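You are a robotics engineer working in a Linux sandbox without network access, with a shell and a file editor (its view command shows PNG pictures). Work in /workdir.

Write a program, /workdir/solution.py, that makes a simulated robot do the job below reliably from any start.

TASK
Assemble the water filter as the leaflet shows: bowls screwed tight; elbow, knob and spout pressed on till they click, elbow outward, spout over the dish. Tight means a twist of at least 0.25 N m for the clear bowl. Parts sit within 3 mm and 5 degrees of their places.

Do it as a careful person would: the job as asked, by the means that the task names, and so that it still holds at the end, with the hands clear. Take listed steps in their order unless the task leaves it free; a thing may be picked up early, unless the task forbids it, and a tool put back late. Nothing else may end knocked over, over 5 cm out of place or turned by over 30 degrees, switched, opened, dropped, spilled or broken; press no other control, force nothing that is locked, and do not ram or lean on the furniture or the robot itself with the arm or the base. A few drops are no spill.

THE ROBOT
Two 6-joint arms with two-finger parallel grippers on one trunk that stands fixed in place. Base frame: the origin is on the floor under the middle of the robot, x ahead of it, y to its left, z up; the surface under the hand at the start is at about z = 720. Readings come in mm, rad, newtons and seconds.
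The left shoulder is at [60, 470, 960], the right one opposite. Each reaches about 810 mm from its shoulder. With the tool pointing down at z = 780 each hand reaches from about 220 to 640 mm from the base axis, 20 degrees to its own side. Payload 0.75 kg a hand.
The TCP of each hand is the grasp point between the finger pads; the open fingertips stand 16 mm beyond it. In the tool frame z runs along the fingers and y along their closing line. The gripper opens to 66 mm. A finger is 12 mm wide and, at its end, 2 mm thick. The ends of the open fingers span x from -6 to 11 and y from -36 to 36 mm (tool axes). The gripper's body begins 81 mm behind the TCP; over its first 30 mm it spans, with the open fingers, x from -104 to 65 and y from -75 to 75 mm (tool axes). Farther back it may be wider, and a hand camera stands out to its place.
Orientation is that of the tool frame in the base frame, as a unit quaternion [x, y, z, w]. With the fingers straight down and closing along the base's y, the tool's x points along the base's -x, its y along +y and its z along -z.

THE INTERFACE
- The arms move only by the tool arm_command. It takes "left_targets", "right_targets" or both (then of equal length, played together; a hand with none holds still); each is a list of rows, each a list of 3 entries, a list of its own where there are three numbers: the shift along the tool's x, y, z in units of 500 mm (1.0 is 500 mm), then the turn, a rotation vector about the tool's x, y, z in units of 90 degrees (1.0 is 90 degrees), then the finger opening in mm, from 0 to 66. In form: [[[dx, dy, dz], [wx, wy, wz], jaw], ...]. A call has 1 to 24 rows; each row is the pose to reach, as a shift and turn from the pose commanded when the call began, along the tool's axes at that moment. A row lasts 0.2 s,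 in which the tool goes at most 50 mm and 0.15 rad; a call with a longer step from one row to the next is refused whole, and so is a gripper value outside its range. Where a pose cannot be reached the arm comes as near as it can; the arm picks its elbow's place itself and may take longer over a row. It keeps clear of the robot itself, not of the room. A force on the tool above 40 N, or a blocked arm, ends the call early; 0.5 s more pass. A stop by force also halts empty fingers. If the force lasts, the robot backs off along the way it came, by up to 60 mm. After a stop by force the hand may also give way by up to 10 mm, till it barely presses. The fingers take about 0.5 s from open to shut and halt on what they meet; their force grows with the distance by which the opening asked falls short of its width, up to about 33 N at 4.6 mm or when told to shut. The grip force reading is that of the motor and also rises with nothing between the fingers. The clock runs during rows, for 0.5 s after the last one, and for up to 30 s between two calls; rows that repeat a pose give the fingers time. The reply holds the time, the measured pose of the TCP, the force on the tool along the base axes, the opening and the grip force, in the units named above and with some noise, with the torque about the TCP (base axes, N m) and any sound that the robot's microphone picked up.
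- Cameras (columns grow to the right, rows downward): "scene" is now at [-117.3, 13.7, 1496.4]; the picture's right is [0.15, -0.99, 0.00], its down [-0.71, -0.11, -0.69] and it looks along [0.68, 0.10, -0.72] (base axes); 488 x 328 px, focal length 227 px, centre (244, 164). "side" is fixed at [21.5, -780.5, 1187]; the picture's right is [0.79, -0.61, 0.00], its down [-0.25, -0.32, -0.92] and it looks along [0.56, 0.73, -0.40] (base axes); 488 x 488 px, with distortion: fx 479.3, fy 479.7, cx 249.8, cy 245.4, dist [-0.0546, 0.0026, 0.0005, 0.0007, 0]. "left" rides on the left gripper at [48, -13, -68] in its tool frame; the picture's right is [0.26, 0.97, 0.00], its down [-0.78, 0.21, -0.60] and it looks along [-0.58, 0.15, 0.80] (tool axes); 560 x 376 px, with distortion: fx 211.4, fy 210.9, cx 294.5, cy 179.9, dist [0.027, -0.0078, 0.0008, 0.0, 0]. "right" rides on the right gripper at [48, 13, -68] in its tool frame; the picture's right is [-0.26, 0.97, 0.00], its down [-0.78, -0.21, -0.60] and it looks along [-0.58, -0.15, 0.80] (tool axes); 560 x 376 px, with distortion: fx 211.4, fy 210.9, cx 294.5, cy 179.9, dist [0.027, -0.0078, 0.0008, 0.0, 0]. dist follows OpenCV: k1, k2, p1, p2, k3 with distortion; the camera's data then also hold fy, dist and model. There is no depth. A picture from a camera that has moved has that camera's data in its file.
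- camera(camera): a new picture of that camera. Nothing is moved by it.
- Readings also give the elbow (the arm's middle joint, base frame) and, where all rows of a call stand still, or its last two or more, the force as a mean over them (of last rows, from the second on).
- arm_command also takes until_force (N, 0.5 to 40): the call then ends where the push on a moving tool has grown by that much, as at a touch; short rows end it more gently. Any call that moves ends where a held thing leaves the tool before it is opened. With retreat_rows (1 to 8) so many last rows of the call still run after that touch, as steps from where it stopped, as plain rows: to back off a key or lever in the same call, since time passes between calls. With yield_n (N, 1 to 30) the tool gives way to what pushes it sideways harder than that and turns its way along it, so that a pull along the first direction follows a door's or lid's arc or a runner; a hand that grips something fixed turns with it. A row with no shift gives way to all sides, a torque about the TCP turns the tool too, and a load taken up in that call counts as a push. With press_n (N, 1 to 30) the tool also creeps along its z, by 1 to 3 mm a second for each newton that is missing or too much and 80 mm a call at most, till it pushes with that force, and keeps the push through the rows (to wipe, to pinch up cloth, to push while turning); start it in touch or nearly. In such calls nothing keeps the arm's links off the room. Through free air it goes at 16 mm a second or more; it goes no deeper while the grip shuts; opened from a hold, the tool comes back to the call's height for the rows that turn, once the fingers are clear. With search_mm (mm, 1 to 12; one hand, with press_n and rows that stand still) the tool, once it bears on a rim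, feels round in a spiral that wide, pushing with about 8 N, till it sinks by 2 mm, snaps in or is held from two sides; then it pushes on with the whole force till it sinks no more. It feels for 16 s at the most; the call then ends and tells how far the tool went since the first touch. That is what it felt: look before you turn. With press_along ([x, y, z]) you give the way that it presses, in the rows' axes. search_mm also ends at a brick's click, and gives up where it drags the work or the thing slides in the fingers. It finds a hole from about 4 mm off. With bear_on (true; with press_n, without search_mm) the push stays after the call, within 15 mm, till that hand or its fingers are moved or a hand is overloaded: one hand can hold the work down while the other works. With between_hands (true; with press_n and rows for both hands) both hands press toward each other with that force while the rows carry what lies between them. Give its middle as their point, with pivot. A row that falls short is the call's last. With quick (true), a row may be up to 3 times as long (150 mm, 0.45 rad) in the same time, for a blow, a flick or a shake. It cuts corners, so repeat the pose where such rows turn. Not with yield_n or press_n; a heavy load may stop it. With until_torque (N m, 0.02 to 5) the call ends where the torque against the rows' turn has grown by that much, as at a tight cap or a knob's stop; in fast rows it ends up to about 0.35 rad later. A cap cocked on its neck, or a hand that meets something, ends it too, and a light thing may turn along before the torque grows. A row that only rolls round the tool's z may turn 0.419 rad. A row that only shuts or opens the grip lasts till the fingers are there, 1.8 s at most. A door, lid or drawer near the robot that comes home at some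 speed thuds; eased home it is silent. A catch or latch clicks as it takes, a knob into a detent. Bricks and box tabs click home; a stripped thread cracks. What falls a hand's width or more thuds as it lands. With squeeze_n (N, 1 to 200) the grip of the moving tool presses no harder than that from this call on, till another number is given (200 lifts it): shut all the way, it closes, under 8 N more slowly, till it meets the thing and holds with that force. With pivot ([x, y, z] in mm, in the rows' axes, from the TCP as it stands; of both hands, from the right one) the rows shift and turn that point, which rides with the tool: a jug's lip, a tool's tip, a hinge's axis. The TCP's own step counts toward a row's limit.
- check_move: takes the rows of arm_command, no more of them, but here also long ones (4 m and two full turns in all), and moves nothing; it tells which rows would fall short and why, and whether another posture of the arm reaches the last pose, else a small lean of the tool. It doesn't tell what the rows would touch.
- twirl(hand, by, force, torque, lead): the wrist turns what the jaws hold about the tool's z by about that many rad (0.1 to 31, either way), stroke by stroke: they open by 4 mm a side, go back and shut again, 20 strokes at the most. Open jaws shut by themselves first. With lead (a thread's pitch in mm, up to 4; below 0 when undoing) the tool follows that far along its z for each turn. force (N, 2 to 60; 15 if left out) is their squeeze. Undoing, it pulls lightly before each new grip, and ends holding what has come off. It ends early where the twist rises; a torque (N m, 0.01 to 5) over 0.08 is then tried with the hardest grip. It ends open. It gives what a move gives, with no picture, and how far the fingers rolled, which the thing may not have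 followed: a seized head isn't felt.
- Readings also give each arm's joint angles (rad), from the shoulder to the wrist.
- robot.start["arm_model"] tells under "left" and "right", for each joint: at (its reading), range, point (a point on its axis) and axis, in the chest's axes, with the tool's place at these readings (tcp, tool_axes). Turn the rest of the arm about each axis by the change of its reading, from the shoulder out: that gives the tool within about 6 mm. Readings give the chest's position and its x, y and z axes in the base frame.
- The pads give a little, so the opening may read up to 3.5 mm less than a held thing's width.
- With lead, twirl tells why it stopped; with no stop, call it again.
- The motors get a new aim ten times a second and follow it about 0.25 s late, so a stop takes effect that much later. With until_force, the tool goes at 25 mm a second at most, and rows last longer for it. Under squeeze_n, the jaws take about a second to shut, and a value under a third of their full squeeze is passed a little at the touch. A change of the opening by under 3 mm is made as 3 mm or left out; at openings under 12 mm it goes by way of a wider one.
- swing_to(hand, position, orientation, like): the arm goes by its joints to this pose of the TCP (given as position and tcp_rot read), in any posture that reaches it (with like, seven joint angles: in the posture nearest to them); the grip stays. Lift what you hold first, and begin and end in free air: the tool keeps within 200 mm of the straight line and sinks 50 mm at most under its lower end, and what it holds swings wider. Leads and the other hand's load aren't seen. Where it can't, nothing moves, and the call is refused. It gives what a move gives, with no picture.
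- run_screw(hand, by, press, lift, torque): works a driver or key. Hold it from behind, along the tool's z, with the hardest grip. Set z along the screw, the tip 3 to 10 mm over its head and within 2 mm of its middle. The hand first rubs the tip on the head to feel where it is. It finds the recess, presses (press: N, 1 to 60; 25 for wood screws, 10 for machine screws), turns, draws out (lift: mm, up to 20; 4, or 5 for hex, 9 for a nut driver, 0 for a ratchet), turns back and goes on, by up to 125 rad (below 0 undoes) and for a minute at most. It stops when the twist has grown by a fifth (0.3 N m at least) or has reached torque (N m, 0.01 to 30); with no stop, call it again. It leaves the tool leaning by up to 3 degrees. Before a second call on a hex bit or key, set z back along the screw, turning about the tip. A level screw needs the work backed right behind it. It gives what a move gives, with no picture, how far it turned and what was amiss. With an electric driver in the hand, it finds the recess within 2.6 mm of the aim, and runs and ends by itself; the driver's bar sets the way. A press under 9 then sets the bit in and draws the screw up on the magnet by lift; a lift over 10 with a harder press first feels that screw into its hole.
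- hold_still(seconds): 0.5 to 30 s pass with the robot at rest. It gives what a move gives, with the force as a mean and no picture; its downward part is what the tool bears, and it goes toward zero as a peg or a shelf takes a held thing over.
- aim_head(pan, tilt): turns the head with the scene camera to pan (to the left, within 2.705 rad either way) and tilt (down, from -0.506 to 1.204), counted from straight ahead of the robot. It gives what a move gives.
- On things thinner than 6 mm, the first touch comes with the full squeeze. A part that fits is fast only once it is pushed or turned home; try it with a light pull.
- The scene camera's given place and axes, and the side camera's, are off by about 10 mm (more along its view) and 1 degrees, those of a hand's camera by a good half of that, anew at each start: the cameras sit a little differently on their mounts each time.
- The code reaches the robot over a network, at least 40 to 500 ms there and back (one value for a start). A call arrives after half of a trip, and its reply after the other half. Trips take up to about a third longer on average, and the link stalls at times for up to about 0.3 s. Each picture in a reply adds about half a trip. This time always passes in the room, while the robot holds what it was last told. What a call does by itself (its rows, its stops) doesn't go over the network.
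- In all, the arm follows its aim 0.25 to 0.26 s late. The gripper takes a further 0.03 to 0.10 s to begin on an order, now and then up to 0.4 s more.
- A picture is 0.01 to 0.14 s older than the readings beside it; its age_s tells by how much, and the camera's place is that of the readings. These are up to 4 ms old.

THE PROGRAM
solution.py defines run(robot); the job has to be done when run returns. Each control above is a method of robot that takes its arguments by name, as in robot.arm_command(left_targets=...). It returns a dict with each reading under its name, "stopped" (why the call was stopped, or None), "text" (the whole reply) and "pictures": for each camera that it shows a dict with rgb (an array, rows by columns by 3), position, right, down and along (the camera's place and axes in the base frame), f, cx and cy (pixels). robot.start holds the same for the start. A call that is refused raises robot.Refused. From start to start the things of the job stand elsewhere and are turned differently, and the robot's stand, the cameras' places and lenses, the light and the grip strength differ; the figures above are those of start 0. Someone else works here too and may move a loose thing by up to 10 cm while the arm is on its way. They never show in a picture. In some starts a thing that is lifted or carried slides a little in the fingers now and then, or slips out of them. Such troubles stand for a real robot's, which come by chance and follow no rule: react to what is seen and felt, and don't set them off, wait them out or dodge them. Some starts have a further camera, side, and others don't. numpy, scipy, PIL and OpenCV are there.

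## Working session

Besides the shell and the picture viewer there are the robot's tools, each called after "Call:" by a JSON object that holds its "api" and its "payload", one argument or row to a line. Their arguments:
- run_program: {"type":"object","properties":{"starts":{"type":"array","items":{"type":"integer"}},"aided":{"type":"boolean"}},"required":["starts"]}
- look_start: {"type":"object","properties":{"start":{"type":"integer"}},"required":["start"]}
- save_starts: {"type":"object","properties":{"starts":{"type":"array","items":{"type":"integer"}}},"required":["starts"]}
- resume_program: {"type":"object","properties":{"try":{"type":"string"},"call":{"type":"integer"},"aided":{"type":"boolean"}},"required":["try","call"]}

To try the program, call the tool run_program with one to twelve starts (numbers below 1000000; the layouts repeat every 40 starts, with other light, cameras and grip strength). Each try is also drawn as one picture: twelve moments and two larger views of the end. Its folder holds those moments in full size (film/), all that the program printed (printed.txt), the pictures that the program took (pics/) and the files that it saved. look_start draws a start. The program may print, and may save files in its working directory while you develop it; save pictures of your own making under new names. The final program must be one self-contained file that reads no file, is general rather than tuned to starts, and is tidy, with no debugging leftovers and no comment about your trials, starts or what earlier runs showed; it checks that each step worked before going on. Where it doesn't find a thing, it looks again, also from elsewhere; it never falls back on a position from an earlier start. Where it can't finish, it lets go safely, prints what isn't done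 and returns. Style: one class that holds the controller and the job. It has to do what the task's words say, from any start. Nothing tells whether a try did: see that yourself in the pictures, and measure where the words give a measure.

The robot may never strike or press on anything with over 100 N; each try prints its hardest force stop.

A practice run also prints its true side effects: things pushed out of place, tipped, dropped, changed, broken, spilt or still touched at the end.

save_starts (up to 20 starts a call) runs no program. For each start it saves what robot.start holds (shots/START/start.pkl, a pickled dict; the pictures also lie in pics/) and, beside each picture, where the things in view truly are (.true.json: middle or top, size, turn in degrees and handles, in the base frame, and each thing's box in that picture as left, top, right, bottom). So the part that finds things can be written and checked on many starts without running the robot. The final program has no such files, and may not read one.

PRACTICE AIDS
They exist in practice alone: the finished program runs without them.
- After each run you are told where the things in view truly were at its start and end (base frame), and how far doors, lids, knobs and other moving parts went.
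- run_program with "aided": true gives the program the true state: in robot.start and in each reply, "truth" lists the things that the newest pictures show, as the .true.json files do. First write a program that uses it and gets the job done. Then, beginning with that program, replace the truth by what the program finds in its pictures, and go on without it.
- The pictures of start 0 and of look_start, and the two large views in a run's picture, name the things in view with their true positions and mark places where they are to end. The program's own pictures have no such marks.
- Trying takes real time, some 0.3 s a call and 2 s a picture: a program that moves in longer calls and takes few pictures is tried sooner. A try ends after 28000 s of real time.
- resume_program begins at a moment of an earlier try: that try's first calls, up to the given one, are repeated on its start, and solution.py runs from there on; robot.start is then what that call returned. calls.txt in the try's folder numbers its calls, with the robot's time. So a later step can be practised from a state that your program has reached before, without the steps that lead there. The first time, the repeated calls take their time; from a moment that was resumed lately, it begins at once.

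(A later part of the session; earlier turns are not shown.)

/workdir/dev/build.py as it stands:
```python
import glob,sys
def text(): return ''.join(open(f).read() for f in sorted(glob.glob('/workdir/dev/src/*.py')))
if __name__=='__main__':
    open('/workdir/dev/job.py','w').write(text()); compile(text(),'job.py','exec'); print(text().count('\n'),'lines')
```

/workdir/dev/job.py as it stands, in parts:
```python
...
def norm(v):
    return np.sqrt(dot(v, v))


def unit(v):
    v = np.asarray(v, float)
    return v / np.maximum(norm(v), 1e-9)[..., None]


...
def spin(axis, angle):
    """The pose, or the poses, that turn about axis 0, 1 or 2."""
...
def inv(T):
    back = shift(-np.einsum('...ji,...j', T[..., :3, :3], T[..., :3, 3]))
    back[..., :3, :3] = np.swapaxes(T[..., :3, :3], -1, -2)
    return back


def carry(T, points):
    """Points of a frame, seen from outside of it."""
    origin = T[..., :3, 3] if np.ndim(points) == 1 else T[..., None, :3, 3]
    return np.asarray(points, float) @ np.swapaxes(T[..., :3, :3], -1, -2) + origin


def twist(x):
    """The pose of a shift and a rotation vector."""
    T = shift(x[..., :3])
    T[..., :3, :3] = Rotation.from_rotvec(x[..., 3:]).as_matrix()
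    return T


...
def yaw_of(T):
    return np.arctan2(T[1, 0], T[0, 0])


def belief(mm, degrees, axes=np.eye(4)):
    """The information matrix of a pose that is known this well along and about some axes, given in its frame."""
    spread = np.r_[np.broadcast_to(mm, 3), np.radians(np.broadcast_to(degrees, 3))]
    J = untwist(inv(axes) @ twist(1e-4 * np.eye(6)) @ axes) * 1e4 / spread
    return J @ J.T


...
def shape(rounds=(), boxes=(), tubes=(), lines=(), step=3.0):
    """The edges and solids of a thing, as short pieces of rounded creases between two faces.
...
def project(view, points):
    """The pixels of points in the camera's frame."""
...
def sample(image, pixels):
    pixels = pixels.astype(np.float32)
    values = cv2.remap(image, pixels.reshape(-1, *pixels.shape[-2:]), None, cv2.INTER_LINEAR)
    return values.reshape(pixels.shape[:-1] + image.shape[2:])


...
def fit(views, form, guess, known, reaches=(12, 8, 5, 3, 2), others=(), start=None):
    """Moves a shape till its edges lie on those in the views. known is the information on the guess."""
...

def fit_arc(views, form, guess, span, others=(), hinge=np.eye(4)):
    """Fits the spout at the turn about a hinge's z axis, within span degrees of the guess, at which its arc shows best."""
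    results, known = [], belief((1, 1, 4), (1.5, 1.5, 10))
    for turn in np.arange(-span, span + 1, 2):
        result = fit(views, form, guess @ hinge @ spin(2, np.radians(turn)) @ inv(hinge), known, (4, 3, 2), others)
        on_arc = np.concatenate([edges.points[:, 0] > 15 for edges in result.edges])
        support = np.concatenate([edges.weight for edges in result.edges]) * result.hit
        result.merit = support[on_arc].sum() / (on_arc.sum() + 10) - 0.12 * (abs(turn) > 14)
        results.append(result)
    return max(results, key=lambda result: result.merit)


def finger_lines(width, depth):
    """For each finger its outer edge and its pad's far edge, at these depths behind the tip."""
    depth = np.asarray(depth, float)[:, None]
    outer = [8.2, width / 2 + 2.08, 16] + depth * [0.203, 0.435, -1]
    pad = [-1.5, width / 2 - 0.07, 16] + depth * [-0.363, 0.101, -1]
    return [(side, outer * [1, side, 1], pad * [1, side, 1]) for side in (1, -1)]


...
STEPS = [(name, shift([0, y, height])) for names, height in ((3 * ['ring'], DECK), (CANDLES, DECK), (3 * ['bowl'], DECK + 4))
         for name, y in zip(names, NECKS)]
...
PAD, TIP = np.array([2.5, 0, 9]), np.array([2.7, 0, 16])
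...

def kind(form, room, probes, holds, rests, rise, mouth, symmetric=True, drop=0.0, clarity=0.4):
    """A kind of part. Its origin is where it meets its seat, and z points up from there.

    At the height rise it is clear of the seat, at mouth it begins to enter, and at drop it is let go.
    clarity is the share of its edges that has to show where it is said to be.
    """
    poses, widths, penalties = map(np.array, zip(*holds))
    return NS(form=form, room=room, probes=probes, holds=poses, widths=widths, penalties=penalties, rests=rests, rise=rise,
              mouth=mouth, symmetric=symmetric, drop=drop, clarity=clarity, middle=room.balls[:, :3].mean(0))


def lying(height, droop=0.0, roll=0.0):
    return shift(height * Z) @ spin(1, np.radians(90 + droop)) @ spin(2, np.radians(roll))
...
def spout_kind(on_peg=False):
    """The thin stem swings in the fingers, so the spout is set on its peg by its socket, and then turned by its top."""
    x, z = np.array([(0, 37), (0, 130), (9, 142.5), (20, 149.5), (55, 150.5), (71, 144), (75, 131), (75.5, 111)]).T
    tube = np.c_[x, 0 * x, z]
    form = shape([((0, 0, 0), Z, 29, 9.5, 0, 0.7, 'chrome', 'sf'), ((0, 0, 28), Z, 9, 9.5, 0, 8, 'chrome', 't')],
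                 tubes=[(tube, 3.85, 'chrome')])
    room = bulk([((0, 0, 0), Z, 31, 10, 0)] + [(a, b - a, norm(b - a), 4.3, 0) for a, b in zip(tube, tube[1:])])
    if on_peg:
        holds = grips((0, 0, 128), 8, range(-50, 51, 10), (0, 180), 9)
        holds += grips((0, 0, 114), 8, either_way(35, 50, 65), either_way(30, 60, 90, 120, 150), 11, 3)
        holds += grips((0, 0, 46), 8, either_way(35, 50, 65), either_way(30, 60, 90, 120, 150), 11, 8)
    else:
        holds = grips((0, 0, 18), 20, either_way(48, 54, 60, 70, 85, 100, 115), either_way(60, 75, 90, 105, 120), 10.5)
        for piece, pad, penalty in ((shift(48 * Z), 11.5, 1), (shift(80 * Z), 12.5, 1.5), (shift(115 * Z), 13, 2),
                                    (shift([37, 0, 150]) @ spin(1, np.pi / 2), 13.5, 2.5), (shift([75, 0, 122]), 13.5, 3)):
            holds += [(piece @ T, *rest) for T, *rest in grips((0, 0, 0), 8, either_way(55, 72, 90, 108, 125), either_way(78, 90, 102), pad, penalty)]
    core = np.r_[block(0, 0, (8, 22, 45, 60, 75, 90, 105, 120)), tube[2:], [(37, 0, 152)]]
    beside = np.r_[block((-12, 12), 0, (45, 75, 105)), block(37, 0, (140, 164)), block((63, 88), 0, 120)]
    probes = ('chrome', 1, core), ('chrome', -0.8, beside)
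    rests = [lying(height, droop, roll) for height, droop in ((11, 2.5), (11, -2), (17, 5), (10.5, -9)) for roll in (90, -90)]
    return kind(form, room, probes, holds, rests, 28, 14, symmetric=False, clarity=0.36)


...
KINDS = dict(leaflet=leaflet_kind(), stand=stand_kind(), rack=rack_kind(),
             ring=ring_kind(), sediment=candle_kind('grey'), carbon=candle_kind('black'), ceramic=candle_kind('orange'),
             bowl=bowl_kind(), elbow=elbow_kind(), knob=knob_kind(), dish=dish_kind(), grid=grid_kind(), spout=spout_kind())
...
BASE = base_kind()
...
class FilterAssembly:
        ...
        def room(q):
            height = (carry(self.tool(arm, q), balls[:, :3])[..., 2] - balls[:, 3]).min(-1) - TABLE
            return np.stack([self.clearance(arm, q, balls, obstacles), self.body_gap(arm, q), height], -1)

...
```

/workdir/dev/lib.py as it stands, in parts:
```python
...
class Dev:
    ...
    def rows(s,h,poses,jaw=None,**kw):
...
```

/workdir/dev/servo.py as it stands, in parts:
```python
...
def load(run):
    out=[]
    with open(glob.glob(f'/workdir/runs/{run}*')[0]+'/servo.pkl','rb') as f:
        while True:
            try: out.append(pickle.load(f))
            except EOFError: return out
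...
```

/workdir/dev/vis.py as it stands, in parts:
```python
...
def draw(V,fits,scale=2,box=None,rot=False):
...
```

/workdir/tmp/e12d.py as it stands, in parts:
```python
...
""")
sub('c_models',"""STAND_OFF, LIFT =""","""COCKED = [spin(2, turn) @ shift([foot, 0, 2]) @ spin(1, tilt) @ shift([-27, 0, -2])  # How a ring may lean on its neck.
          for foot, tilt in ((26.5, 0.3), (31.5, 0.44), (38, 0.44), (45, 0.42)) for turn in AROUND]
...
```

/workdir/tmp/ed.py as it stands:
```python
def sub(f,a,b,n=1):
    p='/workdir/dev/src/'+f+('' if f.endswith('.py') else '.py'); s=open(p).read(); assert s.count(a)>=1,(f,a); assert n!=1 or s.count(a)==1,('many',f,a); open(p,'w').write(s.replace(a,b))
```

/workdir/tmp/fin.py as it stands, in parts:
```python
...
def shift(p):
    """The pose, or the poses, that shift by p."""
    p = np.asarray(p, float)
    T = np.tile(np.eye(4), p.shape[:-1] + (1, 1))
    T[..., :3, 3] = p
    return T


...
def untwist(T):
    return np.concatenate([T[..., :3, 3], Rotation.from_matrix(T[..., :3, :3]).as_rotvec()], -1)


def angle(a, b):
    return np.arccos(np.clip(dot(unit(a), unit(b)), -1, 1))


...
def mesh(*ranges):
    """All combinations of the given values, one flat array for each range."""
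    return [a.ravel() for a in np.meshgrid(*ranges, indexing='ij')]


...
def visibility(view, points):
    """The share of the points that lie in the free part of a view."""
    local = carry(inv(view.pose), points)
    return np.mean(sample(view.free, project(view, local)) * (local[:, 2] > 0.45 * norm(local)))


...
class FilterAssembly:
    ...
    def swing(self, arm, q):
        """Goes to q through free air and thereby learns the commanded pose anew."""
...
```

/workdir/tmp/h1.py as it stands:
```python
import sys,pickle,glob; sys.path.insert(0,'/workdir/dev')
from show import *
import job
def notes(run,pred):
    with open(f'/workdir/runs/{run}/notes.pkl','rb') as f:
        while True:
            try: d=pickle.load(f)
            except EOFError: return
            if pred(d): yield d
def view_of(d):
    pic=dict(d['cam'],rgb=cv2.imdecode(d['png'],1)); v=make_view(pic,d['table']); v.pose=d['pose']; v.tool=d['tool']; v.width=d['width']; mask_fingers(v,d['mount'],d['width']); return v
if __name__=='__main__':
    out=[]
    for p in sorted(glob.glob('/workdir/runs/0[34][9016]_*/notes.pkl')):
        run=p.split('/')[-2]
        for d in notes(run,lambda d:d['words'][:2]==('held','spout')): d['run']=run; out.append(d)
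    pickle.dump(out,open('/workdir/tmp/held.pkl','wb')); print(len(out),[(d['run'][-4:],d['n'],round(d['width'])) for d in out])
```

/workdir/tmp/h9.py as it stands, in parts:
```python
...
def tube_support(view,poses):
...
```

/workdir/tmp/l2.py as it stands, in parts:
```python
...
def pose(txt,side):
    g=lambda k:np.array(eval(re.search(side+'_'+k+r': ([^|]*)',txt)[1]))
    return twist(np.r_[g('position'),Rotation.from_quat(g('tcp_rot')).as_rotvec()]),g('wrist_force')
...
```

```bash
cd /workdir/tmp && cp -r ../dev/src ../dev/src_052 && cp ../dev/job.py job_052.py && cat > e1.py <<'E'
from ed import sub
import re
s=open('/workdir/dev/src/b_vis.py').read()
a=s.index('def fit_arc('); b=s.index('def finger_lines')
new='''def tube_support(view, spine, radius):
    """How well both sides of a tube show along these points of its middle, from 0 to 1."""
    points = carry(inv(view.pose), spine)
    pixels, half = project(view, points), radius * view.focal[0] / np.maximum(points[..., 2:], 15)
    normal = unit(np.gradient(pixels, axis=-2)[..., ::-1] * [1, -1])
    a, b, c, d = (sample(view.rgb, pixels + out * normal) for out in (half + 1.2, half - 1.2, 1.2 - half, -1.2 - half))
    both, free = np.sqrt(np.minimum(norm(a - b) / 0.3, 1) * np.minimum(norm(c - d) / 0.3, 1)), sample(view.free, pixels) > 0
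    return (both * free).sum(-1) / (free.sum(-1) + 5)


def fit_arc(views, kind, starts, doubts, others=()):
    """Fits the spout, whose mirroring tube offers many false edges, from the likeliest of a table of starts, one to a row."""
    def support(poses):
        return np.mean([tube_support(view, carry(poses, kind.spine), kind.radius) for view in views], 0)

    doubts, results = np.broadcast_to(doubts, starts.shape[:2]), []
    likely = support(starts) - doubts
    for row in np.argsort(-likely.max(1))[:15]:
        best = row, likely[row].argmax()
        result = fit(views, kind.form, starts[best], belief((1, 1, 4), (1.5, 1.5, 10)), (4, 3, 2), others)
        on_arc = np.concatenate([edges.points[:, 2] > ARC_FROM for edges in result.edges])
        found = np.concatenate([edges.weight for edges in result.edges]) * result.hit
        result.merit = found[on_arc].sum() / (on_arc.sum() + 10) + COARSE * support(result.pose) - doubts[best]
        results.append(result)
    return max(results, key=lambda result: result.merit)


ARC_FROM, COARSE = -99, 1


'''
open('/workdir/dev/src/b_vis.py','w').write(s[:a]+new+s[b:])
sub('c_models','''    tube = np.c_[x, 0 * x, z]
''','''    tube, radius = np.c_[x, 0 * x, z], 3.85
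    lengths = np.r_[0, np.cumsum(norm(np.diff(tube, axis=0)))]
    spine = np.stack([np.interp(np.arange(20, lengths[-1], 5), lengths, values) for values in tube.T], 1)
''')
sub('c_models',"tubes=[(tube, 3.85, 'chrome')])","tubes=[(tube, radius, 'chrome')])")
sub('c_models',"return kind(form, room, probes, holds, rests, 28, 14, symmetric=False, clarity=0.36)","return kind(form, room, probes, holds, rests, 28, 14, symmetric=False, clarity=0.36, spine=spine, radius=radius)")
sub('c_models',"symmetric=True, drop=0.0, clarity=0.4):","symmetric=True, drop=0.0, clarity=0.4, **more):")
sub('c_models',"middle=room.balls[:, :3].mean(0))\n\n\ndef lying","middle=room.balls[:, :3].mean(0), **more)\n\n\ndef lying")
E
python3 e1.py && python3 ../dev/build.py && cat > h12.py <<'E'
import sys,time; sys.path.insert(0,'/workdir/tmp')
from h1 import *
import job_052 as old
K=KINDS['spout']; rows=[]
for p in sorted(glob.glob('/workdir/runs/0[45][18923]_*/notes.pkl')):
    run=p.split('/')[-2]
    for d in notes(run,lambda d:d['words'][:2]==('held','spout') and d['width']<12):
        t=[t for t in d['truth'] or [] if 'spout' in t['name']]
        if not t or d['fit'][2,2]<.97 or norm((inv(d['base']@STEPS[-1][1])@d['fit'])[:3,3])>14: continue
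        v=view_of(d); guess=d['fit']@inv(twist(d['words'][4]/[1,1,1,57,57,57])); t=t[0]
        def err(P): return (np.degrees(yaw_of(inv(STEPS[-1][1])@P))-t['yaw']-90+90)%180-90
        r=old.fit_arc([v],K.form,guess,14); row=[err(guess),err(r.pose)]; sh=[r.share]
        for a,c in((-99,1),(131,1),(-99,0),(131,0)):
            job.ARC_FROM,job.COARSE=a,c; r=job.fit_arc([v],K,guess@spin(2,np.radians(np.arange(-14,15,2)))[:,None],0); row.append(err(r.pose)); sh.append(r.share)
        rows.append(row+sh)
A=np.array(rows); print(len(A),'mean',A[:,:6].mean(0).round(2),'rms',np.sqrt((A[:,:6]**2).mean(0)).round(2),'max',abs(A[:,:6]).max(0).round(1),'share5',np.percentile(A[:,6:],5,axis=0).round(2))
print(A[abs(A[:,1:6]).max(1)>3].round(1))
E
python3 h12.py
```

```text
2013 lines
55 mean [ 0.04 -0.66 -0.75 -0.33 -1.09 -0.39] rms [2.06 2.48 3.16 1.76 5.06 2.7 ] max [13.1 13.3 13.3  8.9 16.  13.3] share5 [0.43 0.42 0.4  0.43 0.43]
[[ -0.2   0.2  -8.6   0.2   0.2   0.2   0.5   0.7   0.5   0.5   0.5]
 [  1.9  -5.1   2.7   0.3   9.3   9.3   0.5   0.4   0.4   0.4   0.4]
 [  1.9  -4.8   2.8   0.3   9.3  -4.8   0.4   0.4   0.3   0.4   0.4]
 [  0.6  -0.6  -3.7  -0.6   3.7  -0.6   0.5   0.7   0.5   0.6   0.5]
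 [ -0.3  -0.1   3.8  -0.1 -13.4  -0.1   0.5   0.6   0.5   0.5   0.5]
 [  0.6  -8.9  -8.9  -8.9  -1.1  -8.9   0.3   0.3   0.3   0.4   0.3]
 [  0.7  -1.  -11.5  -1.   -1.   -1.    0.5   0.6   0.5   0.5   0.5]
 [ -1.9  -1.9  -1.3  -1.3 -16.   -1.9   0.4   0.4   0.4   0.4   0.4]
 [ -0.1 -13.3 -13.3  -7.7 -13.3 -13.3   0.8   0.8   0.7   0.8   0.8]
 [-13.1  -1.3  -1.3  -1.3 -12.6  -1.3   0.7   0.7   0.7   0.7   0.7]
 [ -0.3  -0.6  -0.6  -0.6 -14.3  -0.6   0.7   0.7   0.7   0.7   0.7]
 [ -3.1   0.    0.    0.    4.2   0.    0.5   0.5   0.5   0.7   0.5]
 [  0.3   1.5  -4.    1.5  -9.6   1.5   0.5   0.8   0.5   0.6   0.5]
 [  1.1   0.1   0.    0.1 -10.3   0.1   0.5   0.5   0.5   0.5   0.5]]
```

```bash
cd /workdir/tmp && cat > h13.py <<'E'
import sys,time; sys.path.insert(0,'/workdir/tmp')
from h1 import *
K=KINDS['spout']; rows=[]; ims=[]; job.ARC_FROM=131
T=np.radians(np.arange(-14,15,2))[:,None]
for p in sorted(glob.glob('/workdir/runs/0[45][18923]_*/notes.pkl')):
    run=p.split('/')[-2]
    for d in notes(run,lambda d:d['words'][:2]==('held','spout') and d['width']<12):
        t=[t for t in d['truth'] or [] if 'spout' in t['name']]
        if not t or d['fit'][2,2]<.97 or norm((inv(d['base']@STEPS[-1][1])@d['fit'])[:3,3])>14: continue
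        v=view_of(d); guess=d['fit']@inv(twist(d['words'][4]/[1,1,1,57,57,57])); t=t[0]
        def err(P): return (np.degrees(yaw_of(inv(STEPS[-1][1])@P))-t['yaw']-90+90)%180-90
        row=[err(guess)]; rs=[]
        for c in(0,.3,.6,1):
            r=job.fit_arc([v],K,guess@spin(2,T),c*abs(T)); row.append(err(r.pose)); rs.append(r)
        rows.append(row+[rs[2].merit,rs[2].share])
        if max(map(abs,row))>3 or rs[2].merit<.6:
            print(run,d['n'],np.round(rows[-1],2),'arc edges',sum((e.points[:,2]>131).sum() for e in rs[0].edges),'hold z',carry(inv(guess)@v.tool,PAD).round())
            if abs(row[1])>3 or abs(row[0])>10: ims.append(cv2.resize(draw(v,[rs[0]],2)[::-1,::-1],None,fx=.55,fy=.55,interpolation=3))
A=np.array(rows); print(len(A),'rms',np.sqrt((A[:,:5]**2).mean(0)).round(2),'max',abs(A[:,:5]).max(0).round(1),np.percentile(A[:,5:],[5,20,50],axis=0).round(2).T)
cv2.imwrite('/workdir/tmp/s.png',np.hstack(ims[:3])[...,::-1])
E
python3 h13.py
```

```text
048_start232 831 [ 0.65 -8.87  1.29  1.29  1.29  0.64  0.45] arc edges 18 hold z [  1.   0. 127.]
052_start261 887 [-0.13 -7.74 -0.15 -0.15 -0.15  0.8   0.63] arc edges 22 hold z [ -1.   0. 129.]
052_start261 893 [-13.1   -1.27  -1.27  -1.27  -1.27   0.78   0.66] arc edges 32 hold z [ -1.   1. 127.]
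052_start262 880 [-3.07  0.03  0.03  0.03  0.03  0.91  0.5 ] arc edges 30 hold z [  1.  -0. 127.]
55 rms [2.06 1.76 0.8  0.82 0.8 ] max [13.1  8.9  1.9  1.9  1.9] [[0.65 0.8  0.91]
 [0.43 0.47 0.52]]
```

View /workdir/tmp/s.png

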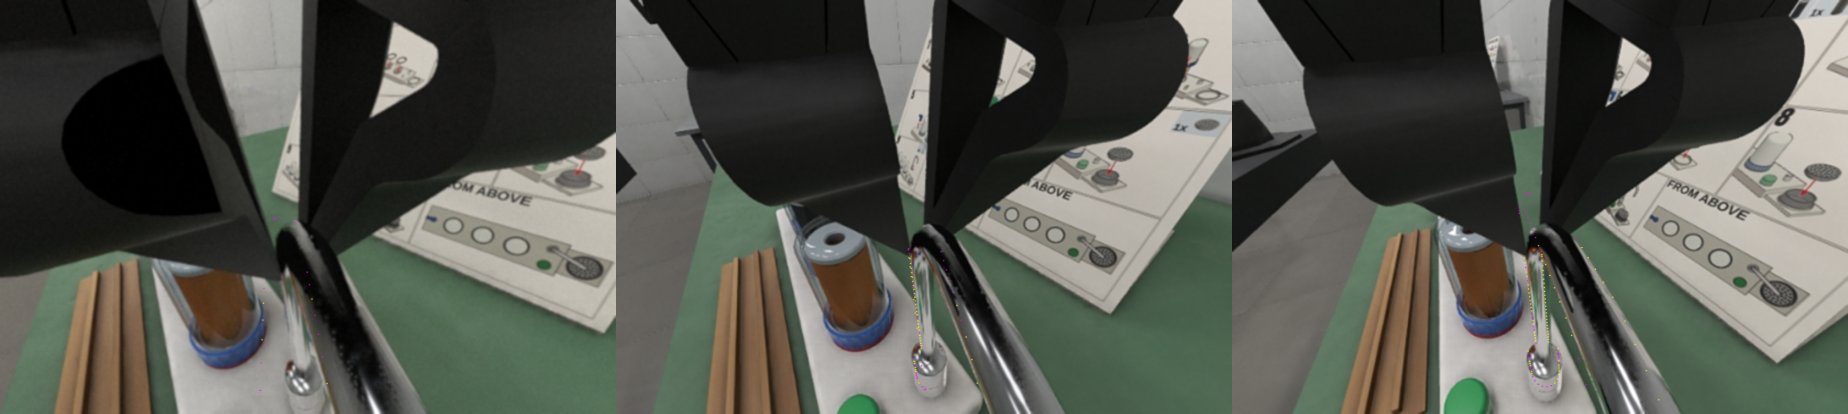

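```bash
cd /workdir/tmp && cat > h14.py <<'E'
import sys,time; sys.path.insert(0,'/workdir/tmp')
from h1 import *
D=pickle.load(open('/workdir/tmp/swing.pkl','rb')); K=KINDS['spout']; rows=[]
sw=np.radians(np.arange(-44,45,2)); yaw,sl=mesh(np.radians(np.arange(-15,16,3)),np.arange(-10,11,2.))
for d in D:
    t=[t for t in d['truth'] if 'spout' in t['name']]
    if not t: continue
    t=t[0]; v=view_of(d); oth=[(KINDS[n].form,p) for n,p in d['things'] if p is not None and n not in('ring','spout')]+[(BASE.form,d['base'])]
    if visibility(v,carry(d['guess'],K.room.balls[:,:3]))<.7: continue
    G,H=d['guess'],d['hinge']; starts=(G@H@spin(2,sw)@inv(H))[:,None]@(spin(2,yaw)@shift(sl[:,None]*Z)); row=[t['tilt']]
    for a in(-99,131):
        job.ARC_FROM=a; r=job.fit_arc([v],K,starts,0.2*abs(sw)[:,None]+0.15*abs(yaw)+abs(sl)/300,oth)
        s=untwist(inv(G@H)@r.pose@H)[5]; P=G@H@spin(2,s)@inv(H)
        row+=[np.degrees(angle(P[:3,2],Z))-t['tilt'],r.merit,r.share]
    rows.append(row)
A=np.array(rows)
for k in(1,4): print('err',np.percentile(abs(A[:,k]),[50,80,90,95]).round(1),'merit',np.percentile(A[:,k+1],[5,10,20,50]).round(2),'share',np.percentile(A[:,k+2],[5,10,20,50]).round(2))
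print(A[(abs(A[:,[1,4]]).max(1)>5.5)|(A[:,[3,6]].min(1)<.5)].round(2))
E
python3 h14.py
```

```text
err [1.4 2.3 3.3 4.6] merit [0.78 0.99 1.06 1.21] share [0.53 0.57 0.6  0.68]
err [1.4 2.4 3.8 5.5] merit [0.86 0.97 1.07 1.21] share [0.52 0.56 0.59 0.67]
[[ 70.   -63.81   0.46   0.4  -62.24   0.5    0.36]
 [ 73.   -66.19   0.41   0.44 -66.19   0.45   0.44]
 [ 73.   -69.11   0.41   0.35 -69.11   0.45   0.35]
 [ 71.   -65.7    0.45   0.43 -60.35   0.54   0.34]
 [  2.    -0.32   1.24   0.62  -1.58   1.17   0.49]
 [  1.     5.69   1.18   0.64   2.02   1.21   0.68]
 [ 54.    -2.88   0.64   0.8   -6.77   0.45   0.54]
 [ 10.    -5.59   0.97   0.62  -5.59   0.87   0.62]]
```

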